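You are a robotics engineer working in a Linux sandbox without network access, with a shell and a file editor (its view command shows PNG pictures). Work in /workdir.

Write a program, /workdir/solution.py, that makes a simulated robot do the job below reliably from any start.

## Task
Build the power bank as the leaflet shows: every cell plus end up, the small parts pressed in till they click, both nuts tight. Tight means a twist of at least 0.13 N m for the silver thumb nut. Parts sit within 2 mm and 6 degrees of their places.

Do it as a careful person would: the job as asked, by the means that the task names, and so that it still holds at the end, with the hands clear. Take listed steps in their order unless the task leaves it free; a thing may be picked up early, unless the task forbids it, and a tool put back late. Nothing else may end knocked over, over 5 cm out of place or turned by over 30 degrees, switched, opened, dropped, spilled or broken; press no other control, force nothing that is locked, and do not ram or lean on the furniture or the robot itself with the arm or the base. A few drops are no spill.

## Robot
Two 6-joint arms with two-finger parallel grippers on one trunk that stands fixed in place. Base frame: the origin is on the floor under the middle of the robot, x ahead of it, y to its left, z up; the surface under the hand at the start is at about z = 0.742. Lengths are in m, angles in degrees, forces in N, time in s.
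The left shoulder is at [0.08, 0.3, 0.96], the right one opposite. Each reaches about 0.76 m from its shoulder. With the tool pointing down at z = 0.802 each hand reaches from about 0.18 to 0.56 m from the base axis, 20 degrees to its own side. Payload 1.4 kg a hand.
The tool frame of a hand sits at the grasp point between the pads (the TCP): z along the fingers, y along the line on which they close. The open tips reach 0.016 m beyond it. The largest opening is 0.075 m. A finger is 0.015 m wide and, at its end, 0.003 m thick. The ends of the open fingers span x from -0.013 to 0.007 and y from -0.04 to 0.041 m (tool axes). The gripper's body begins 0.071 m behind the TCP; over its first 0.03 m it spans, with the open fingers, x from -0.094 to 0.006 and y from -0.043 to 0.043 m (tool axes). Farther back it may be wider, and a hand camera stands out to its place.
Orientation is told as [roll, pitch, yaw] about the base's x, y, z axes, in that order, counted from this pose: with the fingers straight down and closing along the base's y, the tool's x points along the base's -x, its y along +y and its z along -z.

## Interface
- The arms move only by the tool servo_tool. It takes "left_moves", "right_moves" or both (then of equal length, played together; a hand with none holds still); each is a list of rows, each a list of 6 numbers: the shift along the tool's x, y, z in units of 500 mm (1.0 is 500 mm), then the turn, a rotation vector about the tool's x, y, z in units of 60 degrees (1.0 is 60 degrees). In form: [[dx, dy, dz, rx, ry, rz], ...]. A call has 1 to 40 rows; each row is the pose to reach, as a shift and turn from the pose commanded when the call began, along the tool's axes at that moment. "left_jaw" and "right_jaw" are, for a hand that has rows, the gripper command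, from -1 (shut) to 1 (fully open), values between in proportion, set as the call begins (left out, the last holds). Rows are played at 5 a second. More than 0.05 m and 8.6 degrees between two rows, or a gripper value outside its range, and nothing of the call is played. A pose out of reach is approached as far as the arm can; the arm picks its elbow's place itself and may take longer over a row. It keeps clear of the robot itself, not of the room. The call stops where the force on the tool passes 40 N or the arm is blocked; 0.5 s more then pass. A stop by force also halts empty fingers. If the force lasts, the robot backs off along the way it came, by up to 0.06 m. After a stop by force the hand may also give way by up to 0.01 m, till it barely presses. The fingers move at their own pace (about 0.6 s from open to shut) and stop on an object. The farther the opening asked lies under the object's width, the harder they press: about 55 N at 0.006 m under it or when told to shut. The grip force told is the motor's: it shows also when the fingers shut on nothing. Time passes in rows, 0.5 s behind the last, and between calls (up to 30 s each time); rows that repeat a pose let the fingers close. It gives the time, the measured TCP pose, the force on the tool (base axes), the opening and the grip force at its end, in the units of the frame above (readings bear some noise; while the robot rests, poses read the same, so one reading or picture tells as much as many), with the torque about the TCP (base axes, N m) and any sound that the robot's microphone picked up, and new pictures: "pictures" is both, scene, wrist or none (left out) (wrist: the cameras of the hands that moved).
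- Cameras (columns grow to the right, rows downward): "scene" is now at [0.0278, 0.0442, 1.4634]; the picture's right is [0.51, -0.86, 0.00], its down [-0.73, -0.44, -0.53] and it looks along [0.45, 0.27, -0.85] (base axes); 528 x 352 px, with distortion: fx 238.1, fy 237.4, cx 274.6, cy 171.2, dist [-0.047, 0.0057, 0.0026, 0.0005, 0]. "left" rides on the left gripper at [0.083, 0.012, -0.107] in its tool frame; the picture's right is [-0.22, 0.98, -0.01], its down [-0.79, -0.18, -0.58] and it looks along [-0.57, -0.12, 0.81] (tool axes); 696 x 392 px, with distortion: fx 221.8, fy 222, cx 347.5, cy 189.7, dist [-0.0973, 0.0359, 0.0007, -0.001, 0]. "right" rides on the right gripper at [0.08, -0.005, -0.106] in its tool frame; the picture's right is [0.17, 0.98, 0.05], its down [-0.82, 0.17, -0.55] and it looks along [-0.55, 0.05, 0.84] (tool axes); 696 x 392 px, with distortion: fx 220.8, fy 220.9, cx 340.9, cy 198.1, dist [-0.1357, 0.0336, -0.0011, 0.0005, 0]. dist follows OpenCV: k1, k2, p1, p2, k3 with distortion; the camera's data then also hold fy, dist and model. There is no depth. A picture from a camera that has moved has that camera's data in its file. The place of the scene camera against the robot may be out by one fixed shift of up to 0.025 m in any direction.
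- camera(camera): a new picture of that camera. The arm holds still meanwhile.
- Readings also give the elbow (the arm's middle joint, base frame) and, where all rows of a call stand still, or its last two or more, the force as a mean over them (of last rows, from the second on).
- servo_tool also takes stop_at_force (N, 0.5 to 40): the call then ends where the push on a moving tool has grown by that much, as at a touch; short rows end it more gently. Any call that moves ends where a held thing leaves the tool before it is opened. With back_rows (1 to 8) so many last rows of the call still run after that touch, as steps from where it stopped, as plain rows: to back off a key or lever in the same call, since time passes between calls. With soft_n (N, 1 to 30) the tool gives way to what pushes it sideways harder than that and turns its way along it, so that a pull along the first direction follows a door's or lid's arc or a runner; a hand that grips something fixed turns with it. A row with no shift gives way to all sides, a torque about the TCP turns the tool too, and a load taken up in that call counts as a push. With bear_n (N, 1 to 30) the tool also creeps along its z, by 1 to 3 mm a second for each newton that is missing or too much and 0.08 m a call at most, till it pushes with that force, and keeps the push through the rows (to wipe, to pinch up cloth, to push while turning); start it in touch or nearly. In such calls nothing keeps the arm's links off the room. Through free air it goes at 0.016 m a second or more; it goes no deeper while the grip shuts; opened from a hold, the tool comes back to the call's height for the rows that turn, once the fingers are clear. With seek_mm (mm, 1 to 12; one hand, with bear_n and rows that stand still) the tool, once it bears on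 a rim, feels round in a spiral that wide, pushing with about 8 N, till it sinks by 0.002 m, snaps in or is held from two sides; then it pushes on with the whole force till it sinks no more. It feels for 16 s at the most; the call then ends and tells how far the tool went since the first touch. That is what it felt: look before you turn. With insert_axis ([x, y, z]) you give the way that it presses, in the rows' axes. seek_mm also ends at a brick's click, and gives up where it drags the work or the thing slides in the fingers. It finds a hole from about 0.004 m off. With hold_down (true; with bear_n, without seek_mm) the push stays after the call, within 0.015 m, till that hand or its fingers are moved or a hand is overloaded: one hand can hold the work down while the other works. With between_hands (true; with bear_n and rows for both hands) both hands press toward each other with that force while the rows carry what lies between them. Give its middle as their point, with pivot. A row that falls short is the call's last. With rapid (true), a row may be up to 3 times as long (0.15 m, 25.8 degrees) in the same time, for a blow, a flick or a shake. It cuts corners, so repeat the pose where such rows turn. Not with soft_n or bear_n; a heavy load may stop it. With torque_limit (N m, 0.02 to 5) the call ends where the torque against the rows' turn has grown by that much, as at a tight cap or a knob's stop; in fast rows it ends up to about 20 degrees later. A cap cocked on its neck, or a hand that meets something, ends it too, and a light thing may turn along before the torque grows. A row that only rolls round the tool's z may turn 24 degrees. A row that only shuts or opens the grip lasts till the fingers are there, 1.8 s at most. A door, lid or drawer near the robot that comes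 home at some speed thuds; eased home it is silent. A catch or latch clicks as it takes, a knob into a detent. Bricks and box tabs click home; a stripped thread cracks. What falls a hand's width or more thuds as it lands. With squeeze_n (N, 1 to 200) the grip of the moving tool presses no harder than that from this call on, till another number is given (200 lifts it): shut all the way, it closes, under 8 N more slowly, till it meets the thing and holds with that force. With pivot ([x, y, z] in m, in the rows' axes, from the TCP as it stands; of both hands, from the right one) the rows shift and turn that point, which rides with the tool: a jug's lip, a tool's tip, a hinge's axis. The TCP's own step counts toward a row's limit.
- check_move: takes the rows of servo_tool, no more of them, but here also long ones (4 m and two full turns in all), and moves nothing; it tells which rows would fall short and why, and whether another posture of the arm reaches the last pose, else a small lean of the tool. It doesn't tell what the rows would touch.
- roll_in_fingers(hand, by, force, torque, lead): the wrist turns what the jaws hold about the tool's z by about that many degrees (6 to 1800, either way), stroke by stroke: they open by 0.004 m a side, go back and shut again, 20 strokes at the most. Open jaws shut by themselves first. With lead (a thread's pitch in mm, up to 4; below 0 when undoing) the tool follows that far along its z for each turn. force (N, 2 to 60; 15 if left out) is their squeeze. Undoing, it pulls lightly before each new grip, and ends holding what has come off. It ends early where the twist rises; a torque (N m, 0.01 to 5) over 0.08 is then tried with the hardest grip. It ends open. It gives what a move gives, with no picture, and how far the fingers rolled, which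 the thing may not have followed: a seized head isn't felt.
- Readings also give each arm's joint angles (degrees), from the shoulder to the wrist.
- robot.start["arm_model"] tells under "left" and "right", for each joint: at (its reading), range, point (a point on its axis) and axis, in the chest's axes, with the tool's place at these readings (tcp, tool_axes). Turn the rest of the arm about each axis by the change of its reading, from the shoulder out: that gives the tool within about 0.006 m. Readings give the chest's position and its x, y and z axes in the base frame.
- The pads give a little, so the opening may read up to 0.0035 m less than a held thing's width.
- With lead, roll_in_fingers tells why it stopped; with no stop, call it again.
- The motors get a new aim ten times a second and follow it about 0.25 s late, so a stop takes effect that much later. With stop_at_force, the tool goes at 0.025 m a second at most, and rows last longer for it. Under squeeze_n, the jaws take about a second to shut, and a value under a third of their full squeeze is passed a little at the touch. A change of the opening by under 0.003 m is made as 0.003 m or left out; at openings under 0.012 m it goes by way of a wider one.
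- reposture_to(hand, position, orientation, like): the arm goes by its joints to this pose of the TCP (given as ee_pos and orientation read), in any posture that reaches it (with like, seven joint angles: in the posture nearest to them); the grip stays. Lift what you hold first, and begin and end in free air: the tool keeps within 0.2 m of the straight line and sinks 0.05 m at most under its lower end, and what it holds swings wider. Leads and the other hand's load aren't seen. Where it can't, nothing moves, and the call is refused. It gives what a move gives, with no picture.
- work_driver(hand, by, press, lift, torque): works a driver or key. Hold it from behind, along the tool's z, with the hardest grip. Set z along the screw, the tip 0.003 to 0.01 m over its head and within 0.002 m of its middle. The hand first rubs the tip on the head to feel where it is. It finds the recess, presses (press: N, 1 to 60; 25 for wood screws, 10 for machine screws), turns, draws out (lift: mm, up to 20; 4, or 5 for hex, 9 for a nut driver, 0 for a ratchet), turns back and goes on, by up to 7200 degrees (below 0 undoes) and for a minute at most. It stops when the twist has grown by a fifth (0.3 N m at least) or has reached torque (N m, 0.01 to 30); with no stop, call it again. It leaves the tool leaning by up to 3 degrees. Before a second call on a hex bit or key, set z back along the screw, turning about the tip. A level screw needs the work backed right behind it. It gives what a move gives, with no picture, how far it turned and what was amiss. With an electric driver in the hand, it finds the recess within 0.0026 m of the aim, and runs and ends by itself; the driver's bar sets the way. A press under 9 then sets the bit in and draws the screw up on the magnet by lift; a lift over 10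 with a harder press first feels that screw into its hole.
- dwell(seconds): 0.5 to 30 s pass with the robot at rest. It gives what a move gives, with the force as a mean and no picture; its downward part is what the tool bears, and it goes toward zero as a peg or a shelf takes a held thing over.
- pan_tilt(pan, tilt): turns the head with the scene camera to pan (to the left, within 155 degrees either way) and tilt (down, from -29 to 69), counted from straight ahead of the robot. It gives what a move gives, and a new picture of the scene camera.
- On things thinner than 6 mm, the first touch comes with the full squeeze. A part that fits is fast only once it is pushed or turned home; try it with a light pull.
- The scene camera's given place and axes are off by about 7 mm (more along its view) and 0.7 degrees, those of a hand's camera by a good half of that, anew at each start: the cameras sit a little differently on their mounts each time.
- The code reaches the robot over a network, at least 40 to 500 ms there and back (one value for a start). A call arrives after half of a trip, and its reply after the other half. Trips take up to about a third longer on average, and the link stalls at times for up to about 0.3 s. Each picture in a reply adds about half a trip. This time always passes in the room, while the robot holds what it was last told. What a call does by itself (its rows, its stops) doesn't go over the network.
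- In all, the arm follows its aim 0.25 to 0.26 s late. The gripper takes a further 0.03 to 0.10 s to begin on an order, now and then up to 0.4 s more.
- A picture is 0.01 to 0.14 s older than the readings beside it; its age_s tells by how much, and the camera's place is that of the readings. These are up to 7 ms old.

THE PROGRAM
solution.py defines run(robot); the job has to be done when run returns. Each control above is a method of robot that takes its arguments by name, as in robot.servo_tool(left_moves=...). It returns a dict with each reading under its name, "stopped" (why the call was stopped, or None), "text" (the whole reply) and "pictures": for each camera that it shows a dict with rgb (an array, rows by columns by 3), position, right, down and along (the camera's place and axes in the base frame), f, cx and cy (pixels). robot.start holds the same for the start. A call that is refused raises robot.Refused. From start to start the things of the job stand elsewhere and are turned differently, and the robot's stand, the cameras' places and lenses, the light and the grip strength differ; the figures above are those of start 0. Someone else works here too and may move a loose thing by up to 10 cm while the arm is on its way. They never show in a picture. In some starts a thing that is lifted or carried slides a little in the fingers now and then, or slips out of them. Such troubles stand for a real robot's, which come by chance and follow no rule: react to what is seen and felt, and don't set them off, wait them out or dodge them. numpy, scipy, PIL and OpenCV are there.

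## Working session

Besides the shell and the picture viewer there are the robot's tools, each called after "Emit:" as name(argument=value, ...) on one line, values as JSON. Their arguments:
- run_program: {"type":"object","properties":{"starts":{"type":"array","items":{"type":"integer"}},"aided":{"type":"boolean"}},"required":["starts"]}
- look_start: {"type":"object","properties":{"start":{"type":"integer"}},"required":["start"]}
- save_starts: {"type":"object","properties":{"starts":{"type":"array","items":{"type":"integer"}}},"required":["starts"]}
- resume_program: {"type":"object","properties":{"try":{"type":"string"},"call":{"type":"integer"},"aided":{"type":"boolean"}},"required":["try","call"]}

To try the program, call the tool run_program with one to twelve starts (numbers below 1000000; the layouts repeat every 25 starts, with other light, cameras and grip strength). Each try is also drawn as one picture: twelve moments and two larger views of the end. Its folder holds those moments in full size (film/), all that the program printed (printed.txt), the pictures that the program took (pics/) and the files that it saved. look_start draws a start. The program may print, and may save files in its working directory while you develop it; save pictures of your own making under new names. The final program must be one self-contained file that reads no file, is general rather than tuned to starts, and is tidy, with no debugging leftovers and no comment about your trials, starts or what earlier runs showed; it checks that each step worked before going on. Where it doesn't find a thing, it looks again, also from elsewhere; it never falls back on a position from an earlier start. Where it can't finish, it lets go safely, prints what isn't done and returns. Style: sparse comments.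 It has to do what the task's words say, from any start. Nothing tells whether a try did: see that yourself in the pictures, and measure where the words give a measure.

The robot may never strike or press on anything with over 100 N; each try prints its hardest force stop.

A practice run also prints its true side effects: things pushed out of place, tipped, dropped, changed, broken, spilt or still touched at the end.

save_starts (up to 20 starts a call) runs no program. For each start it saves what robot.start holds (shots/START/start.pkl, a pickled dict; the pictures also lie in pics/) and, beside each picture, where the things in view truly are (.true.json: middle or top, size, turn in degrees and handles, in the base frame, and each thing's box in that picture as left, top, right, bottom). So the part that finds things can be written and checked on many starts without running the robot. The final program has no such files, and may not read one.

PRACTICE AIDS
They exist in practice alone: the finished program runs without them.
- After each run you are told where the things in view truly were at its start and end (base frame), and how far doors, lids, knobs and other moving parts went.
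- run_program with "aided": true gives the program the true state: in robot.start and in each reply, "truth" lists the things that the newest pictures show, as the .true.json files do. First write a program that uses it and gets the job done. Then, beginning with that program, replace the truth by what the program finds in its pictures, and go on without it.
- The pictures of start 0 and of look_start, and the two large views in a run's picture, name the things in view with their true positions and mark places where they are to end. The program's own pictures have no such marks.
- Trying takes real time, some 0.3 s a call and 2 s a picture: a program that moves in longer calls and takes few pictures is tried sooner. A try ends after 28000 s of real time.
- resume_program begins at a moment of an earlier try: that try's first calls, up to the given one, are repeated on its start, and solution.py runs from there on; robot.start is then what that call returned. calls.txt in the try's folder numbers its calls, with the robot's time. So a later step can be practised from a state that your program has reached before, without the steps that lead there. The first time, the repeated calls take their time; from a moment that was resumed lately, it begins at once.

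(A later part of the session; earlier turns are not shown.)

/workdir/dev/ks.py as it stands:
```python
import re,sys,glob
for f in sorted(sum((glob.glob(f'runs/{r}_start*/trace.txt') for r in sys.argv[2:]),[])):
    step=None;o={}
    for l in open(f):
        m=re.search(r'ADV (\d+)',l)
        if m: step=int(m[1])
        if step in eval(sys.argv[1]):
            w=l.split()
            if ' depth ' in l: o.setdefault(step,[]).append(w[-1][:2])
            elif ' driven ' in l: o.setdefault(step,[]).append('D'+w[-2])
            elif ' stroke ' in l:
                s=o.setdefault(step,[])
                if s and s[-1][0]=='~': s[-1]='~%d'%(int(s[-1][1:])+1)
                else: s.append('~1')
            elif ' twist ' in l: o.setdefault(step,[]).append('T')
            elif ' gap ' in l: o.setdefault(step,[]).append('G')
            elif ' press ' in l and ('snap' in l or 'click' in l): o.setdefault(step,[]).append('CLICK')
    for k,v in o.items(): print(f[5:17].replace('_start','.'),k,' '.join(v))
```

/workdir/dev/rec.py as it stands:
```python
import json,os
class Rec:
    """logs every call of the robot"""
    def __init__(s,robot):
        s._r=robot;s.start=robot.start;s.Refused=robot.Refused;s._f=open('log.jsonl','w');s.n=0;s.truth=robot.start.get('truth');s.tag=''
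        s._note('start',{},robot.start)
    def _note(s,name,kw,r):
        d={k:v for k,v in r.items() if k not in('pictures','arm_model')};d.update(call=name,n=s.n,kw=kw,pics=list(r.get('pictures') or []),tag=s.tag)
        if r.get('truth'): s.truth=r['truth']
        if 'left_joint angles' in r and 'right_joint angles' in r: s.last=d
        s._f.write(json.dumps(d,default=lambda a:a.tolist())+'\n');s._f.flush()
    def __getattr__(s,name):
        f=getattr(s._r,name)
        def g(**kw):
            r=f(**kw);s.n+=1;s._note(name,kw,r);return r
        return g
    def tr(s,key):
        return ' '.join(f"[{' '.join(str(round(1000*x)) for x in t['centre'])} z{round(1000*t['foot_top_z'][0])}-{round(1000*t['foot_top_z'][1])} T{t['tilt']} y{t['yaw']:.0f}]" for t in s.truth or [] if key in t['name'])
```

```bash
cd /workdir && cat src/70_job.py
```

```text
# ---------------------------------------------------------------- the job

# A part, what it goes on and where, the height and play of each mouth on its way in, and where it is let go (mm).
Step = collections.namedtuple("Step", "name base at z mouths release")
STEPS = [
    *(Step("pink cell", "holder", at, 4, [(66, 2.2), (18, 0.8)], 11) for at in POCKETS[:4]),
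    *(Step("green cell", "holder", at, 4, [(66, 2.2), (18, 0.8)], 11) for at in POCKETS[4:]),
    Step("contact plate", "holder", (0, 0), 69.8, [(30, 1.2)], 1),
    Step("charge board", "contact plate", (0, 0), 4.8, [(1.2, 0.5)], 1),
    Step("lamp chip", "charge board", LAMP_AT, 3, [(1.6, 0.5)], 1),
    Step("port block", "charge board", PORT_AT, 3, [(1.6, 0.5)], 1),
    Step("sleeve", "holder", (0, 0), 16.2, [(84, 3), (58, 2), (6, 0.5)], 0.5),
    Step("top plate", "holder", (0, 0), 86.2, [(13, 0.5)], 1),
    *(Step("nut", "top plate", at, 6, [(7.5, 0.4)], 4) for at in STUDS),
    Step("button", "top plate", BUTTON_AT, 0, [(6, 0.3)], 1),
    Step("dome", "top plate", LAMP_AT, 0, [(6, 0.4)], 1),
]
SNAPS = "charge board", "lamp chip", "port block", "button", "dome"


class Seat:
    def __init__(self, step, scene):
        self.name, self.base, self.clicked, self.pressed = step.name, scene.named(step.base)[0], False, 0
        scale = self.base.shape.scale
        self.T, self.mouths, self.release = shift(*scale * np.array([*step.at, step.z])), scale * np.array(step.mouths), scale * step.release
        self.hover = self.mouths[0, 0] + 8 * MM

    def at(self, height=0.0):
        return self.base.T @ shift(z=height) @ self.T

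    def nearest(self, thing):
        """The one of the seat's equal poses that is turned most like the thing."""
        return min(alike(thing.shape, self.at()), key=lambda T: norm(offset(T, thing.T)[3:]))

    def miss(self, thing):
        """How far the thing lies beside and over its seat, and how far it is turned."""
        d = offset(self.nearest(thing), thing.T)
        return norm(d[:2]), d[2], norm(d[3:5 if thing.shape.round else 6])

    def holds(self, thing):
        beside, over, turned = self.miss(thing)
        slack = 2 if self.name in FLAT else 1
        return beside < 2 * MM * slack and turned < 5 * DEG * slack and -3 * MM < over < self.mouths[-1, 0] + 2 * MM


class Builder(Handler):
    """Follows the leaflet, and looks after each step at what has come of it."""

    def take_stock(self):
        ahead = 0.52 * unit(np.multiply(self.robot.start["pictures"]["scene"]["along"], [1, 1, 0]))
        for arm in self.arms:
            arm.rest = arm.beside(ahead)
            arm.play([arm.aim_for(arm.rest)], gap=0.02)
        centre = self.work_centre(ahead)
        for aside in 0, 0.12, -0.12:
            with contextlib.suppress(Trouble):
                scene = Scene(self.survey(centre + [0, aside, 0], Arm.picture))
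                mosaic = Mosaic(scene.views, *scene.AREA)
                scene.find_holder(mosaic)
                self.scene = scene
                break
        else:
            raise Trouble("the cell holder is not to be seen")
        found = scene.find_parts(mosaic) + scene.find_parts(mosaic, any_lie=True)
        scene.map_table(mosaic)
        scene.boards.append(fence(scene.holder))
        for arm in self.arms:
            arm.rest = arm.beside(scene.holder.middle, 52)
        self.suspect([thing for thing in found if thing.shape.name in PARTS
                      and (thing.shape.name == "nut" or not thing.upright or thing.rating < (0.4 if thing.small else 0.3)
                           or "cell" in thing.shape.name and polarity(thing, scene.views, scene.things) < 0.3)])
        scene.views = []

    def views_of(self, points, count, skip=(), eyes=(), **options):
        views = []
        for k in range(count):
            nearest = sorted(self.arms, key=lambda arm: norm(arm.base - points.mean(0)) + 0.15 * (arm.view in views[k - 1:]))
            arm = next((arm for arm in nearest if self.watch(arm, points, [*eyes, *(view.eye for view in views)], skip=skip, **options)), None)
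            views += [self.look(arm)] if arm else []
        return views

    def review(self, thing):
        """Looks closely at a thing from several sides, to see that it is there and how it lies."""
        views = self.views_of(thing.corners + 2 * MM * UP, 3, [thing], slopes=(35, 65))
        self.unsure = [other for other in self.unsure if other is not thing]
        if views:
            found = self.scene.identify(self.scene.refine(thing, views), views)
            thing.T, thing.rating = found.T, found.rating
            trace("review", thing, thing.middle / MM, round(thing.T[2, 2]), round(thing.rating, 2))
            expected = not thing.dubious or any(norm(place - thing.middle) < 0.06 for _, place in self.lost[-2:])
            pale = (0.31 - 0.012 * max(self.setbacks, 5 * expected)) * (thing.shape.plainness < 1)
            least = max((0.27 - 0.007 * self.setbacks) * thing.shape.plainness, pale)
            if thing.rating * self.scene.nearness(thing) < least or not self.scene.is_real(thing):
                self.scene.mistaken.append(thing)
                self.lose(thing, "was not what it seemed")
            thing.dubious &= thing.rating < 0.38
            thing.reviewed = thing.rating > (0.37 - 0.03 * self.setbacks) * thing.shape.plainness and self.setbacks > 0
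        if "cell" in thing.shape.name:
            self.find_plus_end(thing, views)

    def find_plus_end(self, cell, views):
        length, across = 65 * cell.shape.scale, [cell.middle + np.cross(cell.T[:3, 2], UP)] * 2
        for z in length + 2 * MM, -2 * MM:
            if abs(polarity(cell, views, self.scene.things)) < 0.5 and abs(cell.T[2, 2]) < 0.9:
                views = views + self.views_of(apply(cell.T, 5 * MM * compass(6) + z * UP), 1, eyes=across, slopes=(25, 45))
        trace("polarity", round(polarity(cell, views, self.scene.things), 2))
        if polarity(cell, views, self.scene.things) < -0.3 * cell.upright:
            cell.T = cell.T @ pose(rot(0, np.pi), length * UP)

    def seek(self):
        """Looks for the missing parts, in turn about the places where they were last seen and all over the table."""
        scene = self.scene
        if self.leads:
            self.lost.append(self.leads.pop(0))
            spot = np.array([*self.lost[-1][1][:2], scene.level + 0.02])
            views = self.views_of(spot + np.r_[0.11 * compass(10), 0.05 * compass(6)], 4, slopes=(55, 80), near=0.22)
            area = spot[:2] - 0.2, spot[:2] + 0.2
        else:
            for arm in sorted(self.arms, key=lambda arm: -arm.tool[2, 3]):
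                self.park(arm)
            views, area = self.survey(scene.holder.middle + RANDOM.uniform(-0.1, 0.1, 3), self.look), scene.AREA
            self.setbacks, self.leads = self.setbacks + 1, list(dict(self.lost).items())
        if views:
            mosaic = Mosaic(views, *area)
            self.unsure += [thing for thing in scene.loose() if scene.seems_gone(thing, views)]
            self.suspect(scene.find_parts(mosaic, least=0.4) + scene.find_parts(mosaic, True, 0.25 - 0.012 * self.setbacks))
            scene.note_clutter(scene.clutter.data)

    def suspect(self, things):
        self.unsure += things
        for thing in things:
            thing.dubious = True

    def fetch(self, seat):
        """Picks up a part for the seat, or else does what is needed to get at one."""
        task, things, holder = (seat.at(), seat.release, seat.hover), self.scene.loose(seat.name), self.scene.holder
        things = [t for t in things if (abs(apply(inv(holder.T), t.middle)) < holder.shape.bounds()[1] + 0.015).all()] or things
        plans = [self.choose_grasp(thing, *task) if thing.upright else Plan(np.inf, thing, None, None, None) for thing in things]
        for plan in sorted(plans, key=lambda plan: plan.cost):
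            thing = plan.thing
            trace("plan", thing, thing.middle / MM, plan.arm and plan.arm.side, round(plan.cost, 1), plan.arm and round(np.arccos(-plan.grasp.T[2, 2]) / DEG))
            if plan.cost > 9:
                stopover = self.choose_stopover(thing, task) if thing.upright else self.choose_turn(thing)
                if stopover.cost < plan.cost + 3:
                    return self.shunt(stopover)
            if plan.arm:
                seat.T = inv(seat.base.T) @ plan.goal
                return self.pick(plan)
        self.setbacks += 1
        return self.make_way(thing)

    def make_way(self, thing):
        """Shifts a thing that no hand can pinch, or a loose part that keeps the hands from it."""
        (cost, *coaxing), plan, things = self.choose_coax(thing), None, self.scene.things
        for other in sorted(self.scene.neighbours(thing, 0.09), key=lambda other: other.shape.distance(other.T, thing.middle))[:3]:
            things.remove(other)
            freed = self.choose_coax(thing, min(self.choose_grasp(thing, thing.T, MM, MM).cost / 2, cost - 4))[0] + 4.1
            things.append(other)
            if freed < cost:
                way = self.choose_stopover(other, avoid=thing) if other.upright else self.choose_turn(other)
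                cost, plan = (freed, way) if way.arm else (cost, plan)
        trace("make way", round(cost, 1))
        if plan:
            return self.shunt(plan)
        if cost == np.inf:
            self.unsure.append(thing)
            raise Trouble(f"no hand can take the {thing}")
        return self.coax(thing, *coaxing)

    def shunt(self, plan):
        trace("shunt", plan.thing, plan.arm.side, round(plan.cost, 1), plan.goal[:3, 3] / MM, round(plan.goal[2, 2], 2))
        turned = not plan.thing.upright
        self.pick(plan)
        self.set_down(plan.arm, plan.goal)
        if turned:
            self.unsure.append(plan.thing)

    def sight(self, arm, seat, anew=False):
        """Finds the held part and its seat, with the other hand's camera brought to where it sees both."""
        held, eyes = arm.held, [self.look(a).eye for a in (arm, arm.partner)[:1 + anew]]
        edges = held.shape.balls()[::len(held.shape.balls()) // 24, :3]
        points = np.r_[apply(held.T, edges), apply(seat.at(seat.mouths[-1, 0]), edges[::2])]
        self.watch(arm.partner, points, eyes, (15, 40) if seat.base.shape.name == "top plate" else (25, 60), skip=[held])
        self.gauge(arm, seat.base)

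    def drive(self, arm, seat, mouth, depth):
        """Takes a part that has entered the mouth on to the depth, and tells whether it got there."""
        thing = arm.held
        if seat.miss(thing)[1] > depth + 0.5 * MM and not arm.clicked:
            self.slide(arm, seat, depth - MM)
        if depth > seat.release:
            return seat.miss(thing)[1] < (mouth + depth) / 2
        if seat.name in ("charge board", "port block") and not arm.clicked:
            self.push(arm, thing.middle, gap=0, squeeze_n=50)
        elif seat.miss(thing)[1] > depth + 1.5 * MM and not arm.clicked and seat.name not in FLAT:
            self.push(arm, thing.middle, (5, 10), gap=0, squeeze_n=50)
        seat.clicked = seat.name in SNAPS and arm.clicked
        if seat.clicked or seat.name in FLAT:
            return True
        self.sight(arm, seat, anew=mouth < 2.5 * MM)
        beside, over, turned = seat.miss(thing)
        trace("   driven", round(beside / MM, 1), round(over / MM, 1), round(turned / DEG, 1))
        if mouth < 2.5 * MM:
            return beside + turned * thing.radius < 1.5 * MM and over < mouth + MM
        return beside < 3.5 * MM and over < max(depth + 3.5 * MM, mouth - 8 * MM)

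    def pass_mouth(self, arm, seat, mouth, play, depth):
        """Tries again and again, with the other hand's camera at new places, and tells whether the part went in."""
        for attempt in range(8):
            self.sight(arm, seat, anew=attempt in (2, 4, 6))
            if not self.can_hold(arm, seat.at(seat.release), -2.5 * MM):
                break
            within = seat.miss(arm.held)[1] < mouth - 3 * MM
            if (within or self.enter(arm, seat, mouth, play, attempt)) and self.drive(arm, seat, mouth, depth):
                return True
            self.slide(arm, seat, max(mouth, seat.miss(arm.held)[1]) + 5 * MM)
        return False

    def insert(self, arm, seat):
        """Takes the held part into its seat, and tells whether it went in."""
        self.look(arm)
        if not self.can_hold(arm, seat.at(seat.release), -2.5 * MM):
            return False
        beside, _, turned = seat.miss(arm.held)
        if beside > 4 * MM or turned > 5 * DEG:
            self.travel(arm, arm.joints(seat.at(seat.hover) @ inv(arm.grip)))
        arm.heard, self.focus = "", seat.base
        depths = [*seat.mouths[1:, 0] + 6 * MM, seat.release]
        return all(self.pass_mouth(arm, seat, *mouth, depth) for mouth, depth in zip(seat.mouths, depths))

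    def inspect(self, thing, seat):
        """Finds the part in or on its seat, with both cameras, and from other sides if that leaves doubt."""
        views, before, start = [self.look(arm) for arm in self.arms], seat.base.T, thing.T
        fit([seat.base.doubt(0.7, 0.1, 0.01, 0.7)], views, self.scene.things)
        self.scene.move_stack(seat.base, before)
        others = [other for other in self.scene.things if other is not thing]
        for more in 0, 2:
            views, trials = views + self.views_of(thing.corners + 2 * MM * UP, more, [thing]), []
            for T, doubt, trust in (seat.nearest(thing), (0.7, 1.5, 1, 1), 1), (start, (0.7, 1.5, 1, 1), 0.95), (start, (2, 2, 8, 3), 0.8):
                trials.append(Thing(thing.shape, T).doubt(*doubt))
                trials[-1].rating = search(trials[-1], views, others, colour_weight=0.6) * trust
            best = max(trials, key=merit)
            fit([best], views, others, (2, 1.5))
            thing.T, thing.rating = best.T, best.rating
            trace("  inspect", thing, offset(seat.nearest(thing), thing.T) / np.repeat([MM, DEG], 3), [round(100 * t.rating) for t in trials], round(thing.rating, 2), 0)
            if thing.rating > 0.35 or seat.clicked:
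                return
        if thing.rating < 0.24:
            self.lose(thing, "is not to be seen in its place")

    def finish(self, thing, seat):
        """Drives a part that lies in its seat home, and tells whether it is fast there."""
        over, self.focus = seat.miss(thing)[1], seat.base
        if seat.name == "nut":
            if self.screw(thing, seat, np.clip(over, 0, 5 * MM)):
                return True
            self.setbacks += 3
            self.inspect(thing, seat)
        elif seat.clicked if seat.name in SNAPS else over < 1.5 * MM:
            return True
        elif (seat.name in SNAPS or thing.shape.round) and seat.pressed < (4 if seat.name in FLAT else 1):
            way = np.clip(-offset(seat.nearest(thing), thing.T)[:2] / MM, -1, 1)
            askew = seat.name in FLAT and (seat.pressed or norm(way) > 0.6)
            seat.pressed += 1
            seat.clicked = self.press(thing, UP * (3 * MM if seat.name == "charge board" else thing.shape.bounds()[1, 2]),
                                      bool(askew) * unit(seat.nearest(thing)[:3, :2] @ way))
            self.inspect(thing, seat)
        else:
            self.setbacks += 1
            self.fetch(seat)
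        return False

    def advance(self, seat):
        """Does the next thing that the step needs, and returns the part once it is home."""
        arm, self.focus = next((arm for arm in self.arms if arm.held), None), None
        seated = next(filter(seat.holds, self.scene.loose(seat.name)), None)
        self.unsure = [thing for thing in self.unsure if thing in self.scene.loose()]
        self.leads = [lead for lead in self.leads if lead[0] in self.scene.missing() or self.unsure]
        if self.in_the_way:
            idle, self.in_the_way = self.in_the_way, None
            self.park(idle)
        elif arm:
            thing, seat.pressed = arm.held, 0
            if thing.shape.name == seat.name and self.insert(arm, seat):
                self.look(arm)
                self.let_go(arm)
                self.inspect(thing, seat)
                return seat.clicked and thing
            self.setbacks += 1
            self.set_aside(arm)
        elif self.unsure:
            self.review(self.unsure[0])
        elif self.leads or not self.scene.loose(seat.name):
            self.seek()
        elif seated:
            return self.finish(seated, seat) and seated
        else:
            self.fetch(seat)
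        return None

    def carry_out(self, step):
        seat, self.setbacks, reason = Seat(step, self.scene), 0, f"the {step.name} does not go home"
        for _ in range(60):
            try:
                thing = self.advance(seat)
            except (Trouble, ValueError, self.robot.Refused) as trouble:
                trace("TROUBLE", trouble, __import__("traceback").format_exc() if isinstance(trouble, ValueError) else "")
                thing, reason, self.setbacks = None, str(trouble), self.setbacks + 1
            if thing:
                thing.T = seat.nearest(thing)
                self.scene.stack.append(thing)
                return
            if self.setbacks > 12:
                break
        raise Trouble(reason)

    def withdraw(self):
        for arm in sorted(self.arms, key=lambda arm: not arm.held) * 2 if self.scene else []:
            with contextlib.suppress(Trouble, self.robot.Refused):
                if arm.held:
                    self.set_aside(arm)
                if norm(arm.q - arm.rest) > 10 * DEG:
                    self.park(arm)


def run(robot):
    builder, steps = Builder(robot), list(STEPS)
    try:
        builder.take_stock()
        while steps:
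            builder.carry_out(steps[0])
            steps.pop(0)
        print("The power bank is built.")
    except Exception as trouble:
        print(f"Stopped: {trouble}. Not done: {', '.join(step.name for step in steps)}.")
    finally:
        builder.withdraw()
```

```bash
cd /workdir && cat src/40_arm.py && cat src/50_rig.py
```

```text
# ---------------------------------------------------------------- moving an arm

SHOULDER_ONLY, WRIST_ONLY = np.eye(6)[1], np.arange(6) > 2


class Arm:
    """An arm driven joint by joint. Its angles are true ones, unless they are called readings."""

    STICTION = DEG * np.array([0.4, 1.0, -0.9, 0.65, 0.6, 0.55])
    DRAG = DEG * np.array([0.25, 0.8, 0.52, 0.47, 0.46, 0.42])
    STIFFNESS = np.array([75, 70, 70, 15, 10, 10])

    def __init__(self, robot, side):
        self.robot, self.side, self.outward = robot, side, 1 if side == "left" else -1
        self.base = np.array([0.06, 0.3 * self.outward, 0.96])
        self.read(robot.start)
        self.command, self.aim = self.read_pose, self.reading
        self.calibration = Calibration(self.base, inv(self.read_pose) @ camera_pose(robot.start["pictures"][side]))
        self.lens = Lens(robot.start["pictures"][side])
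        self.bias, self.residual = DEG * np.array([0, -0.25, 0, 0, 0, 0]), np.eye(4)
        self.held, self.grip, self.width, self.heard, self.view = None, None, 0.0, "", None
        self.rest, self.partner, self.sure_grip = self.reading, None, None

    def read(self, reply):
        angles, s = DEG * np.array(reply[self.side + "_joint angles"]), -self.outward
        self.reading = (angles[[0, 1, 3, 4, 5, 6]] - [0, 0, 0, 0, np.pi / 2, 0]) * [s, 1, 1, 1, s, s]
        R = Rotation.from_euler("xyz", reply[self.side + "_orientation"], degrees=True).as_matrix()
        self.read_pose = pose(R * [-1, 1, -1], reply[self.side + "_ee_pos"])
        self.gap = reply[self.side + "_finger_gap"]
        self.force, self.torque = np.array(reply[self.side + "_force"]), np.array(reply[self.side + "_ft_torque"])

    @property
    def clicked(self):
        return "snap" in self.heard or "click" in self.heard

    @property
    def q(self):
        return self.reading + self.calibration.error(self.reading)

    @property
    def tool(self):
        return self.tool_at(self.q)

    @property
    def stand(self):
        return shift(*self.calibration.drift(self.reading)) @ self.calibration.stand

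    def locate(self):
        self.residual = inv(self.stand @ forward(self.base, self.q)) @ self.view.tool

    def tool_at(self, q):
        return self.stand @ forward(self.base, q) @ self.residual

    def joints(self, T):
        return inverse(self.base, inv(self.stand) @ T @ inv(self.residual))

    def way(self, tools):
        """Joint angles for poses that the tool is to pass without a look, allowing for its drift."""
        drift = self.calibration.drift
        return self.joints(pose(p=drift(self.reading) - drift(self.reading + self.joints(tools) - self.q)) @ tools)

    def beside(self, centre, aside=55, distance=0.245, lean=10, turn=0, z=1.0):
        """The joints for a pose whose bearing lies outward of the centre's; left to itself, the pose of rest."""
        s = self.outward
        bearing = s * min(s * np.arctan2(*(centre - self.base)[1::-1]) + aside * DEG, (55 if distance < 0.25 else 40) * DEG)
        place = (*(self.base + distance * rot(2, bearing)[:, 0])[:2], z)
        return self.joints(pose(tool_axes(bearing + s * turn * DEG, lean * DEG), place))

    def room(self, q):
        return np.minimum(joint_room(q), joint_room(q - self.calibration.values[:6]))

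    def aim_for(self, q):
        return q - self.calibration.error(q - self.calibration.values[:6]) + self.bias

    def line(self, T, step=6 * MM):
        """Joint angles along a straight way of the tool."""
        move = offset(self.tool, T)
        count = int(max(norm(move[:3]), 0.15 * norm(move[3:])) / step) + 1
        return self.joints(self.tool @ nudges(np.linspace(0 * move, move, count + 1)[1:]))

    def towards(self, T):
        """The small joint step that brings the tool to the pose, damped where the arm is stretched."""
        weights = np.repeat([1, 0.15], 3)
        J = jacobian(self.base, self.q) * weights[:, None]
        error = (offset(self.tool, T).reshape(2, 3) @ self.tool[:3, :3].T).ravel() * weights
        return np.linalg.solve(J.T @ J + 0.025 ** 2 * np.eye(6), J.T @ error)

    def wrist_step(self, miss):
        """The small step of the wrist that best cancels the miss, a function of the joints."""
        q = self.q
        J = np.array([(miss(q + step) - miss(q)) * 1000 for step in np.diag(WRIST_ONLY) / 1000]).T
        return np.linalg.solve(J.T @ J + 1e-4 * np.eye(6), -J.T @ miss(q))

    def swung(self, q, height):
        """The joints after the shoulder alone has raised the tool."""
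        return q + SHOULDER_ONLY * height / jacobian(self.base, q)[2, 1]

    def yielding(self, q, point, force):
        """How far the aims must lie beyond the joints to exert the force at the point."""
        return force @ jacobian(self.base, q, point)[:3] / self.STIFFNESS

    def hand(self, gap=None, load=None):
        """Balls that cover the hand, its camera and a load, in the tool's frame."""
        shape, grip = load or (self.held and self.held.shape, self.grip)
        parts = [gripper_balls(round(self.gap if gap is None else gap, 3)), moved(self.calibration.mount, CAMERA_BALLS)]
        return np.concatenate(parts + ([moved(grip, shape.balls())] if shape else []))

    def balls(self, q, hand):
        T, joints, _ = chain(self.base, q)
        links = [np.c_[np.linspace(joints[k], joints[k + 1], 6), [radius] * 6] for k, radius in ((1, 0.06), (2, 0.06), (3, 0.05))]
        return moved(self.stand, np.concatenate(links + [moved(T @ self.residual, hand)]))

    def play(self, aims, gap=None, **options):
        """Sends the motors through the given aims; returns why that was cut short, if it was."""
        steps, self.view = [(self.aim, self.command)], None
        for aim in aims:
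            start, move = steps[-1][0], offset(steps[-1][1], forward(self.base, aim))
            count = int(max(norm(move[:3]) / 0.028, norm(move[3:]) / (8 * DEG), abs(aim - start)[:5].max() / (4 * DEG))) + 1
            steps += [(a, forward(self.base, a)) for a in np.linspace(start, aim, count + 1)[1:]]
        if gap is not None:
            options[self.side + "_jaw"] = float(np.clip(gap / 0.0375 - 1, -1, 1))
        for k in range(1, len(steps), 40):
            rows = [(offset(self.command, T) / np.repeat([0.5, 60 * DEG], 3)).tolist() for _, T in steps[k:k + 40]]
            reply = self.robot.servo_tool(**{self.side + "_moves": rows}, **options)
            self.aim, self.command = steps[k:k + 40][-1]
            self.read(reply)
            self.heard += str(reply.get("heard") or "")
            if reply["stopped"] or "out of reach" in reply["text"]:
                trace("STOP", reply["stopped"], reply["text"].partition("out of reach")[2][:150])
                self.let_up(reply)
                return reply["stopped"] or f"the {self.side} arm fell short"
        return None

    def let_up(self, reply):
        """Commands the pose that is read, so that the command is known again."""
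        for arm in (self, self.partner)[:2 if reply["stopped"] else 1]:
            arm.read(reply)
            arm.aim, arm.command = arm.reading, arm.read_pose
        with contextlib.suppress(self.robot.Refused):
            self.read(self.robot.reposture_to(hand=self.side, position=reply[self.side + "_ee_pos"],
                                              orientation=reply[self.side + "_orientation"],
                                              like=reply[self.side + "_joint angles"]))

    def trail(self, path):
        """Aims that lead the joints along the path in spite of their friction."""
        path = np.array([self.q, *path])
        leads = self.DRAG * np.tanh((path[1:] - path[np.maximum(np.arange(len(path) - 1) - 4, 0)]) / (0.3 * DEG))
        return [self.aim_for(q) - self.bias / 2 + lead for q, lead in zip(path[1:], leads)]

    def shiver(self, aim, joints=1.0, size=2.2, count=14):
        """A fading shiver, which leaves sticky joints at their aim."""
        return [aim + k * self.STICTION * joints for k in np.linspace(size, 0.6, count) * (-1) ** np.arange(count)] + [aim]

    def stir(self, aim, size, count=24):
        """A trembling of all joints about the aim, by which a part finds its way in."""
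        swell = size * np.sin(np.linspace(0.5, np.pi, count)) ** 0.5
        phases = np.arange(count)[:, None] * [1.3, 3.1, 2.6, 1.9, 1.5, 2.2] + RANDOM.uniform(0, 7, 6)
        return aim + swell[:, None] * np.sin(phases) * self.STICTION * [0.7, 1, 0.7, 1, 1, 1]

    def picture(self):
        picture = self.robot.camera(camera=self.side)["pictures"][self.side]
        return View(picture, self.calibration, self.reading, self.gap)


# ---------------------------------------------------------------- two arms in the room

class Rig:
    """Moves both arms clear of things and of each other, and looks with their cameras."""

    CRUISE, CHEST_EDGE = 0.135, (0.145, 0.965)
    # Bearing from the work, distance from the shoulder, lean, turn and height of the first looks.
    SURVEY = [(55, 0.30, 5, 0, 0.93), (45, 0.46, 30, -20, 0.96), (22, 0.50, 25, -60, 0.92), (10, 0.42, -10, -95, 0.92),
              (20, 0.33, 0, 0, 0.98), (0, 0.36, 10, 50, 0.92), (-8, 0.46, 15, 85, 0.92), (-20, 0.45, 25, 35, 0.96),
              (0, 0.52, 40, 10, 0.925), (8, 0.40, 25, -10, 0.92)]

    def __init__(self, robot):
        self.robot, self.arms, self.scene = robot, [Arm(robot, side) for side in ("left", "right")], None
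        self.arms[1].partner, self.arms[0].partner = self.arms
        self.lost, self.leads, self.unsure, self.focus, self.in_the_way = [], [], [], None, None

    def work_centre(self, ahead):
        """Roughly the middle of the work, which lies to the left of the large blue mat."""
        view = View(self.robot.camera(camera="scene")["pictures"]["scene"])
        tone = (view.rgb + 4.0) / np.median(view.rgb[100:250, 150:380] + 4.0, axis=(0, 1))
        v, u = np.nonzero((tone[..., 2] > 1.6 * tone[..., 0]) & (tone[..., 2] > 0.5))
        blue = view.on_level(np.c_[u, v], TABLE_GUESS)
        blue = blue[norm((blue - ahead)[:, :2]) < 0.45]
        if len(blue) < 300:
            return ahead
        mat = np.median(blue, axis=0)
        return mat + 0.2 * rot(2, 0.6 * np.arctan2(mat[1], mat[0]))[:, 1]

    def survey(self, centre, take):
        """Views from high over the whole work, which both arms take in turn from their rests."""
        views = []
        for arm in self.arms:
            for place in self.SURVEY:
                arm.play([arm.aim_for(arm.beside(centre, *place))] * 3, gap=0.02)
                views.append(take(arm))
            arm.play([arm.aim_for(arm.rest)])
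        return views

    def clearance(self, arm, q, hand, skip=()):
        balls = arm.balls(q, hand)
        from_chest = (norm(np.maximum(balls[6:, [0, 2]] - self.CHEST_EDGE, 0)) - balls[6:, 3]).min()
        return min(from_chest, self.scene.clearance(balls, (*skip, *(a.held for a in self.arms))))

    @staticmethod
    def distance_from(arm):
        """A function that tells how far sets of balls are from the arm."""
        theirs = arm.balls(arm.q, arm.hand())
        large, tree = theirs[theirs[:, 3] > 0.02], cKDTree(theirs[:, :3])

        def distance(points, radii):
            to_large = (cdist(points.reshape(-1, 3), large[:, :3]) - large[:, 3]).min(1).reshape(points.shape[:-1])
            return (np.minimum(to_large, tree.query(points, distance_upper_bound=0.13)[0] - 8 * MM) - radii).min(-1)

        return distance

    def apart(self, arm, hand):
        """A function that tells how far the arm would be from the other one."""
        distance, few = self.distance_from(arm.partner), np.r_[hand[::4], hand[hand[:, 3] > 0.02]]

        def apart(q):
            balls = arm.balls(q, few)
            return distance(balls[:, :3], balls[:, 3])

        return apart

    def rise(self, arm, q, hand, skip=()):
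        """A way up to the cruising height, as straight as reach and room allow."""
        path, wanted = [q], min(self.clearance(arm, q, hand, skip), 0.012)
        choices = sorted(itertools.product((1, 0.5), (0, 0.3, 0.7, 1.2, -0.5), (0, 0.6, -0.6), (0, 2, 4, -3)),
                         key=lambda c: 1 - c[0] + abs(c[1]) + 2 * abs(c[2]) + abs(c[3]) / 3)
        while len(path) < 25:
            T = arm.tool_at(path[-1])
            if (moved(T, hand) @ [0, 0, 1, -1]).min() > self.scene.level + self.CRUISE:
                break
            inward, step, best = unit((arm.base - T[:3, 3]) * [1, 1, 0]), min(4 + 2 * len(path), 20) * MM, (-9, None)
            side = np.cross(UP, inward)
            for up, back, aside, lean in choices:
                turn = about(T[:3, 3], cv2.Rodrigues(side * lean * step)[0])
                q = arm.joints(shift(*step * (up * UP + back * inward + aside * side)) @ turn @ T)
                if arm.room(q) >= min(arm.room(path[-1]), 2 * DEG):
                    best = max(best, (self.clearance(arm, q, hand, skip), q), key=lambda item: item[0])
                    if best[0] > wanted - 0.5 * MM:
                        break
            if best[1] is None:
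                best = wanted, path[-1] - 2 * step * SHOULDER_ONLY
            wanted = min(max(wanted, best[0] - 4 * MM), 0.012)
            path.append(best[1])
        return path

    def route(self, arm, goal, hand, skip, tight=False):
        """A free way for the arm, as the part that leaves the work and the rest, or None."""
        def between(a, b):
            return list(np.linspace(a, b, int(abs(b - a).max() / (2.4 * DEG)) + 2)[1:])

        def free(q):
            return (apart(q) > distance and (moved(arm.tool_at(q), hand) @ [0, 0, 1, -1]).min() > self.scene.level + 0.05
                    and self.clearance(arm, q, hand) > room)

        apart = self.apart(arm, hand)
        distance = min(0.045, apart(arm.q) - 2 * MM)
        up, down = (list(itertools.takewhile(lambda q: apart(q) > distance, self.rise(arm, q, balls, skip)))
                    for q, balls in ((arm.q, arm.hand()), (goal, hand)))
        if not down or not up:
            return None
        room = min(0.02, self.clearance(arm, up[-1], hand) - 2 * MM) if goal is arm.rest else 8 * MM if tight else 0.02
        goals = [(q, down[:k][::-1]) for k, q in enumerate(down) if free(q)]
        tucked = [q + share * (arm.rest - q) * [0, 1, 1, 1, 1, 0] for q in (up[-1], down[-1]) for share in (0.2, 0.5, 1)]
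        around = [q + RANDOM.normal(0, size * DEG, 6) for q in (up[-1], down[-1]) for size in np.linspace(4, 25, 15)]
        nodes = (goals or [(down[-1], down[:-1][::-1])]) + [(q, None) for q in tucked + around if arm.room(q) > 0 and free(q)]
        starts = [k for k, q in enumerate(up) if free(q)] or [len(up) - 1]
        queue, reached, order = [], set(), itertools.count()

        def expand(cost, first, path):
            for k, (q, _) in enumerate(nodes):
                total = cost + norm(q - (first + path)[-1])
                heapq.heappush(queue, (total + norm(q - goal), next(order), total, k, first, path))

        for k in starts:
            expand(norm(up[k] - up[0]), up[:k + 1], [])
        while queue:
            _, _, cost, k, first, path = heapq.heappop(queue)
            steps = between((first + path)[-1], nodes[k][0])
            if k not in reached and all(map(free, steps[:-1])):
                if nodes[k][1] is not None:
                    return first[1:], path + steps + nodes[k][1]
                reached.add(k)
                expand(cost, first, path + steps)
        return None

    def travel(self, arm, goal, gap=None, skip=()):
        hand, other = arm.hand(gap), arm.partner
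        way = self.route(arm, goal, hand, skip)
        if way is None and goal is not arm.rest:
            for mover in (other, arm)[::1 if self.route(other, other.rest, other.hand(), ()) else -1]:
                if way is None:
                    self.park(mover)
                    way = self.route(arm, goal, hand, skip)
            way = way or self.route(arm, goal, hand, skip, tight=True)
        if way is None:
            raise Trouble(f"the {arm.side} arm finds no free way")
        up, onward = way
        if up and gap is not None:
            self.follow(arm, arm.trail(up))
            up = []
        aims = arm.trail(up + onward)
        self.follow(arm, aims + aims[-1:], gap=gap)

    def follow(self, arm, aims, **options):
        arm.partner.view = None
        stopped = arm.play(aims, **options)
        if arm.held and arm.gap < 0.6 * arm.width:
            thing, arm.held = arm.held, None
            thing.T = arm.tool @ arm.grip
            self.lose(thing, "slipped out of the fingers")
        if stopped:
            if "fell short" in stopped:
                self.in_the_way = arm if arm.partner.held else arm.partner
            raise Trouble(stopped)

    def lose(self, thing, how):
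        self.scene.things.remove(thing)
        if not thing.dubious:
            self.leads += [(thing.shape.name, place) for place in (thing.middle, thing.origin) if place is not None]
        raise Trouble(f"the {thing} {how}")

    def make_room(self, arm, path):
        if min(map(self.apart(arm, arm.hand()), path)) < 0.04:
            self.park(arm.partner)

    def park(self, arm):
        self.travel(arm, arm.rest)

    def look(self, arm):
        """A placed view from where the arm stands; it also tells where the hand truly is."""
        if arm.view is None:
            view = arm.view = arm.picture()
            view.mask_hand(2)
            self.scene.landmarks.place(view)
            view.cov = view.cov + np.diag(np.repeat([0.05 * MM, 0.02 * DEG], 3) ** 2)
            if self.focus and view.support < 40:
                anchor(view, self.focus, [thing for thing in self.scene.things if thing is not self.focus])
            arm.locate()
        if arm.held:
            arm.held.T = arm.tool @ arm.grip
        arm.view.hands = self.hand_planes(arm.partner)
        return arm.view

    @staticmethod
    def hand_planes(arm):
        camera = apply(arm.calibration.mount, corners((-0.024, -0.024, -0.04), (0.024, 0.07, 0))[[0, 2, 4, 6, 1, 3, 5, 7]])
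        return hull_planes(apply(arm.tool, np.r_[hand_hulls(arm.gap), [camera]])) + [0, 0, 0, 0.5 * MM]

    def watch(self, arm, points, eyes=(), slopes=(25, 60), near=0.13, skip=()):
        """Brings the arm's camera to where it sees the points well, across the sight of the given eyes."""
        middle, lens, hand = points.mean(0), arm.lens, arm.hand()
        own = hull_planes(hand_hulls(arm.gap)) + [0, 0, 0, 8 * MM]
        solids = np.concatenate([self.hand_planes(arm.partner)] + [
            thing.shape.planes(thing.T) - [0, 0, 0, MM] for thing in self.scene.things
            if thing not in skip and norm(thing.middle - middle) < 0.15 + thing.radius])
        lean, turn, roll, distance, u, v = RANDOM.uniform((-15, -180, -25, near, 0.15, 0.12), (55, 180, 25, 0.4, 0.85, 0.85), (12000, 6)).T
        R = tool_axes(turn * DEG, lean * DEG, roll * DEG)
        sights = apply(arm.calibration.mount, unit(lens.rays(np.c_[u, v] * lens.size)) * distance[:, None])
        tools = np.r_[[arm.tool], pose(R, middle - (R @ sights[..., None])[..., 0])]
        q, cameras = arm.joints(tools), tools @ arm.calibration.mount
        ways = cameras[:, :3, 3] - middle
        slope = np.arcsin(unit(ways)[:, 2]) / DEG
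        worth = (arm.room(q) > 5 * DEG) * np.exp(-abs(slope - np.clip(slope, *slopes)) / 15) / np.maximum(norm(ways), near)
        for eye in eyes:
            worth *= norm(np.cross(unit(ways), unit(eye - middle)))
        worth *= (tools[:, 2, 3] > self.scene.level + 0.075) * np.where(np.arange(len(q)), 1, 1.5)
        best, apart, order = (0.0, None), self.apart(arm, hand), np.argsort(-worth)[:np.count_nonzero(worth)][:3000]
        few = np.r_[hand[::40], hand[hand[:, 3] > 0.02], [(*-HAND, 0.05)]]
        spots = apply(tools[order], few[:, :3])
        order = order[(self.distance_from(arm.partner)(spots, few[:, 3]) > 0.065 - 0.02 * (order == 0))
                      & ~self.scene.inside(spots - 0.02 * UP, None).any(-1)]
        for k in order[:500]:
            if worth[k] <= best[0]:
                break
            uv, eye = lens.project(apply(inv(cameras[k]), points)), cameras[k, :3, 3]
            seen = (abs(uv / lens.size - 0.5) < 0.45).all(1) & ~hidden(eye, points, solids)
            seen &= ~hidden(arm.calibration.mount[:3, 3], apply(inv(tools[k]), points), own)
            if (worth[k] * seen.mean() > best[0] and self.clearance(arm, q[k], hand) > 0.025 - 0.01 * (k == 0)
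                    and apart(q[k]) > 0.06 - 0.015 * (k == 0)):
                best = worth[k] * seen.mean(), k
        if best[1] is None:
            return False
        if best[1]:
            self.travel(arm, q[best[1]])
        return True
```

```bash
cd /workdir && python dev/ks.py '(14,15)' 053 2>&1 | tail -40; cat dev/go.py; cat dev/sol_dev.py; cat dev/build.py
```

```text
053.300 14 G se D4.8 ~10 T
053.300 15 G se D4.3 ~33 T ~6 T
053.303 14 G se se se D1.7 se se se D-6.3 ~11 T
053.303 15 G G G G G G
053.304 14 G se se se D4.7 ~15 T
053.304 15 G se D4.6 ~10 T
053.306 14 G se se se D6.7 ~12 T
053.306 15 G
053.307 14 G se se se D4.7 ~13 T
053.307 15 G se se se se D4.7 G se se se
053.309 14 G se se se se se se D5.0 ~20 T T
053.309 15 G se se se se se se D5.5 ~17 T
053.310 14 G se se se D3.8 D4.0 se se se se se se se se se D13.9 se se se se se se D4.8 G se se se se se se D3.7 se se se se se se D3.6 G se se se se D3.1 G
053.315 14 G se se se D4.1 ~15 T
053.315 15 G se D3.9 ~12 T ~3 T
053.320 14 G se se se G se se se D5.3 ~18 T
053.320 15 G se se se D4.9 ~34 T ~5 T
053.323 14 G se D4.2 ~11 T
053.323 15 G G se D4.2 ~14 T
from env import *
import env,json,traceback
from rec import Rec
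import ctypes;trim=ctypes.CDLL(None).malloc_trim
def key(r): return [*r['left_joint angles'],*r['right_joint angles'],r['time']/100]
class Dev(Builder):
    def advance(s,seat):
        r=s.robot;s.seat,s.calls=seat,r.n;V=[a.view for a in s.arms]
        for o in [s]+s.arms: o.robot=o.view=None
        f=os.path.abspath(f'st/{r.n}.pkl');pickle.dump(s,open(f,'wb'))
        print(json.dumps([f,key(r.last)]),file=open('/workdir/runs/index.txt','a'))
        for o in [s]+s.arms: o.robot=r
        for a,v in zip(s.arms,V): a.view=v
        env.trace('ADV',len(s.scene.stack)-1,seat.name,'t',round(r.last['time']),'cpu',round(time.process_time()))
        if r.last['time']>s.cap: raise Cap(len(s.scene.stack)-1)
        trim(0)
        return Builder.advance(s,seat)
def state(f,robot=None):
    b=restore(f.replace('/workdir/runs/','').replace('.pkl',''),robot,Dev)
    for a in b.arms:
        c=a.calibration
        if 'mount' not in c.__dict__: c.mount=c.bracket
        if len(c.values)==24:
            n=Calibration(c.base,c.given_mount);n.cov[:24,:24]=c.cov;c.cov,c.prior,c.spread,c.values=n.cov,n.prior,n.spread,np.r_[c.values,np.zeros(9)]
            b.scene.boards=[x for x in b.scene.boards if .3<x.T[2,2]<.7]+[fence(b.scene.holder)]
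    if not hasattr(b,'leads'):
        b.leads,b.lost,b.in_the_way=[],[],None
        for x in b.scene.things: x.dubious,x.origin=False,None
    return b
class Cap(Exception): pass
def run(robot,upto=18,more=99,job=None,cap=5200):
    Dev.cap=cap+robot.start['time']
    robot=Rec(robot);f=open('trace.txt','w');os.makedirs('st',exist_ok=True)
    env.trace=lambda *a:print(robot.n,*a,file=f,flush=True)
    try:
        if robot.start['time']>1:
            I=[json.loads(l) for l in open('/workdir/runs/index.txt')];p,k=min(I,key=lambda i:norm(np.subtract(i[1],key(robot.start))))
            env.trace('RESUME',p,norm(np.subtract(k,key(robot.start))));b=state(p,robot);S=env.Seat
            def once(*a): env.Seat=S;return b.seat
            if any(a.held for a in b.arms): env.Seat=once
        else: b=Dev(robot);b.take_stock();trim(0)
        try:
            st=STEPS[0]
            if job: job(b);more=0
            for st in STEPS[len(b.scene.stack)-1:upto][:more]: b.carry_out(st)
            print('built',len(b.scene.stack)-1)
        except Trouble as e: print('FAIL',len(b.scene.stack)-1,st.name,e)
        except Cap as e: print('CAP',e)
        b.withdraw()
    except Exception: print(traceback.format_exc()[-700:]);env.trace(traceback.format_exc())
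    robot.camera(camera='scene');env.trace('END',round(robot.last['time']))
import sys
sys.path.insert(0, '/workdir/dev')
import go
def run(robot): go.run(robot)
"""joins src/*.py into one tidy file: build.py [target]"""
import glob,re,ast,sys,collections
src=''.join(open(f).read() for f in sorted(glob.glob('/workdir/src/*.py')))
text=''.join(l for l in src.splitlines(True) if not l.strip().startswith('trace(') and not l.rstrip().endswith('# dev'))
tree=ast.parse(text);open(sys.argv[1] if sys.argv[1:] else '/tmp/built.py','w').write(text)
words=collections.Counter(re.findall(r'\w+',text))
for n in ast.walk(tree):
    if isinstance(n,(ast.FunctionDef,ast.ClassDef)) and words[n.name]<2 and n.name!='run' and not n.name.startswith('__'): print('unused def',n.name)
    if isinstance(n,ast.Attribute) and isinstance(n.ctx,ast.Store) and not any(isinstance(m,ast.Attribute) and m.attr==n.attr and isinstance(m.ctx,ast.Load) for m in ast.walk(tree)): print('unread attr',n.attr)
    if isinstance(n,(ast.FunctionDef,ast.Module)):
        N=[m for m in ast.walk(n) if isinstance(m,ast.Name)];got={m.id for m in N if isinstance(m.ctx,ast.Load)}
        made={m.id for m in N if isinstance(m.ctx,ast.Store)}|{m.arg for m in ast.walk(n) if isinstance(m,ast.arg)}|{m.asname or m.name for m in ast.walk(n) if isinstance(m,ast.alias)}
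        left={w for w in made-got-{'_','self'} if isinstance(n,ast.FunctionDef) or words[w]<2}
        if left: print('unused in',getattr(n,'name','module'),left)
L=text.splitlines();print(len(L),'lines; longest',max(map(len,L)),'; trace' if 'trace' in text else '')
```

```bash
cd /workdir && grep -n "def make_shapes" -A95 src/05_shape.py | cut -c1-190
```

```text
150:def make_shapes():
151-    shapes = {name: Shape(name) for name in ("holder", "jig", "holder in jig", "rack", *PARTS)}
152-    for holder in shapes["holder"], shapes["holder in jig"]:
153-        holder.block(16.2, 22, 111, 48.6, weights=(1, 0, 0)).block(0, 16.2, 115.6, 54, weights=(0.3, 0.3, 0.7))
154-        holder.line((-20, -27.5, 9.6), (20, -27.5, 9.6)).line((-20, -27.4, 15.8), (20, -27.4, 15.8))
155-        holder.paint("yellow", (-15, -5, 5, 15), [-27.5], [13]).paint("black", range(-42, 43, 21), (-19, 0, 19), [22])
156-        for at in POCKETS:
157-            holder.rim(22, 18.2, 18.2, 6.2, at)
158-        for at in STUDS:
159-            holder.block(22, 99, 4, at=at, weights=(0, 1, 0))
160-    for jig in shapes["jig"], shapes["holder in jig"]:
161-        jig.block(-6.7, -1, 164.6, 92, weights=(0.7, 0, 0.7))
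162-        jig.paint("wood", (-74, 74), (-38, -12, 12, 38), [-1]).paint("wood", (-25, 0, 25), [-38], [-1])
163-        for side in (-1, 1):
164-            jig.solid(0, 7, 23, 10, (54.4 * side, -33)).solid(0, 7, 9, 40, (63.7 * side, -10))
165-    rack = shapes["rack"].solid(0, 17, 191, 90.5).rim(17, 191, 90.5, 5).rim(0, 191, 90.5, 5)
166-    rack.paint("wood", (-90, -50, 0, 50, 90), (-40, 0, 40), [17])
167-    for at in itertools.product((-75.6, -25.2, 25.2, 75.6), (-25.2, 25.2)):
168-        rack.rim(17, 19.6, 19.6, 7, at)
169-    for colour in ("pink", "green"):
170-        cell = shapes[colour + " cell"].block(0, 64, 18, weights=(0, 1, 0.6)).rim(65, 7.5).rim(64.8, 15.3)
171-        cell.paint(colour, [0], [0], range(8, 58, 6))
172-    plate = shapes["contact plate"].slab(0, 4, 106, 44.2).guides(4, 6, 70, 36, 8.4, 1.2).line((42.2, -21, 4), (42.2, 21, 4))
173-    plate.paint("yellow", (-42, -20, 0, 20, 36), (-18, 0, 18), [3]).paint("red", [48], (-17, -12, -7, 7, 12, 17), [4])
174-    for side, at in zip((-1, 1), STUDS):
175-        plate.rim(4, 5, at=at).rim(4, 80.5, 8.5, at=(0, 10.5 * side))
176-    board = shapes["charge board"].slab(1.3, 2.6, 69.8, 35.8).solid(0, 1.3, 60, 28)
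177-    board.solid(2.6, 5.7, 6, 6, BUTTON_AT).rim(5.7, 6.2, 6.2, at=BUTTON_AT)
178-    board.paint("black", (-6, 2), (-4, 4), [3]).paint("black", (21, 27), (-10, 0, 10), [3])
179-    board.paint("blue", (-32, -17), (-10, 10), [2.8]).paint("blue", (-12, -2, 8), (-15.5, 15.5), [2.8])
180-    for at, size in (LAMP_AT, np.array([18, 18])), (PORT_AT, np.array([16.3, 30.2])):
181-        board.rim(3, *size, at=at).guides(2.6, 4.6, *size, 6.4, 2, at)
182-        board.paint("white", *(at + (size / 2 + 1.4) * [[-1], [1]]).T, [4.6])
183-    chip = shapes["lamp chip"].block(0, 5, 18, 18, weights=(1, 0.2, 0.4)).rim(5.6, 13.7)
184-    chip.paint("yellow", (-3, 0, 3), (-3, 0, 3), [5.5]).paint("white", (-5, 5), (-5, 5), [0])
185-    port = shapes["port block"].block(0, 14.8, 16, 29.8)
186-    port.paint("white", (-5, 0, 5), (-12.5, 0, 12.5), [15]).paint("white", (-4, 4), (-10, 0, 10), [0])
187-    port.paint("dim", (-3.5, 0, 3.5), (-7, 7), [15]).paint("white", [0], (-2, 0, 2), [12])
188-    for y in (-7.1, 7.1):
189-        port.rim(15.2, 12.6, 5.6, at=(0, y))
190-    sleeve = shapes["sleeve"].rim(70, 116, 54).rim(70, 112, 49.6, weight=0.5).rim(0, 116, 54)
191-    for x, y in corners((-57.6, -26.6), (57.6, 26.6)):
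192-        sleeve.line((x, y, 0), (x, y, 70))
193-    for side in (-1, 1):
194-        sleeve.solid(0, 70, 114, 2, (0, 26 * side)).solid(0, 70, 2, 52, (57 * side, 0))
195-    sleeve.paint("teal", (-50, -17, 17, 50), (-26, 26), (10, 35, 60))
196-    top = shapes["top plate"].block(0, 6, 116.1, 54.1, weights=(1, 0, 1))
197-    top.rim(6, 7.5, at=BUTTON_AT).rim(6, 20.3, at=LAMP_AT).rim(6, 19.2, 33.4, at=PORT_AT)
198-    top.paint("black", (-52, -38, -24, 40, 52), (-21, -10, 10, 21), [4])
199-    for at in STUDS:
200-        top.rim(6, 4.8, at=at)
201-    nut = shapes["nut"].block(3.6, 12.6, 19.8, weights=(0.6, 0.3, 0.3)).block(0, 3.6, 15, weights=(0.5, 0.2, 1))
202-    nut.rim(12.6, 19.8, weight=-0.7).rim(13, 4.7, weight=1.7).rim(0, 4.7, weight=1.7).showing = 0.75
203-    for ridge in 9.9 * compass(16):
204-        nut.line(ridge + 4.2 * UP, ridge + 12 * UP, weight=0.9)
205-    nut.paint("white", (-4.5, 4.5), (-4.5, 4.5), (0, 12.5)).paint("dim", [0], [0], (0, 13))
206-    button = shapes["button"].block(6, 14, 12.3, weights=(1, 1, 0.7)).block(0, 6, 7.2, weights=(0, 1, 1))
207-    button.paint("red", (-3.5, 3.5), (-3.5, 3.5), (8, 12)).paint("red", (-1.5, 1.5), (-1.5, 1.5), [2])
208-    dome = shapes["dome"].block(6, 13.2, 25.8, weights=(0.8, 1, 0.8)).block(0, 6, 19.4, weights=(0, 1, 1)).cap(13.2, 18.3, 25.8)
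209-    dome.paint("white", (-7, 0, 7), (-7, 0, 7), [12]).paint("white", (-5, 5), (-5, 5), [3])
210-    for name, angles in LIES.items():
211-        shapes[name].lies += list(rot(0, DEG * np.array(angles)))
212-    for shape in port, sleeve:
213-        shape.lies.append(rot(1, 90 * DEG))
214-    nut.plainness, dome.plainness, port.plainness = 0.7, 0.85, 0.85
215-    return shapes
216-
217-
218-class Thing:
219-    def __init__(self, shape, T, rating=1.0):
220-        self.shape, self.T, self.cov, self.rating = shape, T, None, rating
221-        self.reviewed, self.dubious, self.origin = False, False, None
222-
223-    def __repr__(self):
224-        return self.shape.name
225-
226-    @property
227-    def middle(self):
228-        return apply(self.T, np.add(*self.shape.bounds()) / 2)
229-
230-    @property
231-    def corners(self):
232-        return apply(self.T, corners(*self.shape.bounds()))
233-
234-    @property
235-    def upright(self):
236-        return self.T[2, 2] > 0.9
237-
238-    @property
239-    def radius(self):
240-        return norm(np.subtract(*self.shape.bounds())) / 2
241-
242-    @property
243-    def small(self):
244-        return self.radius < 0.025
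245-
```

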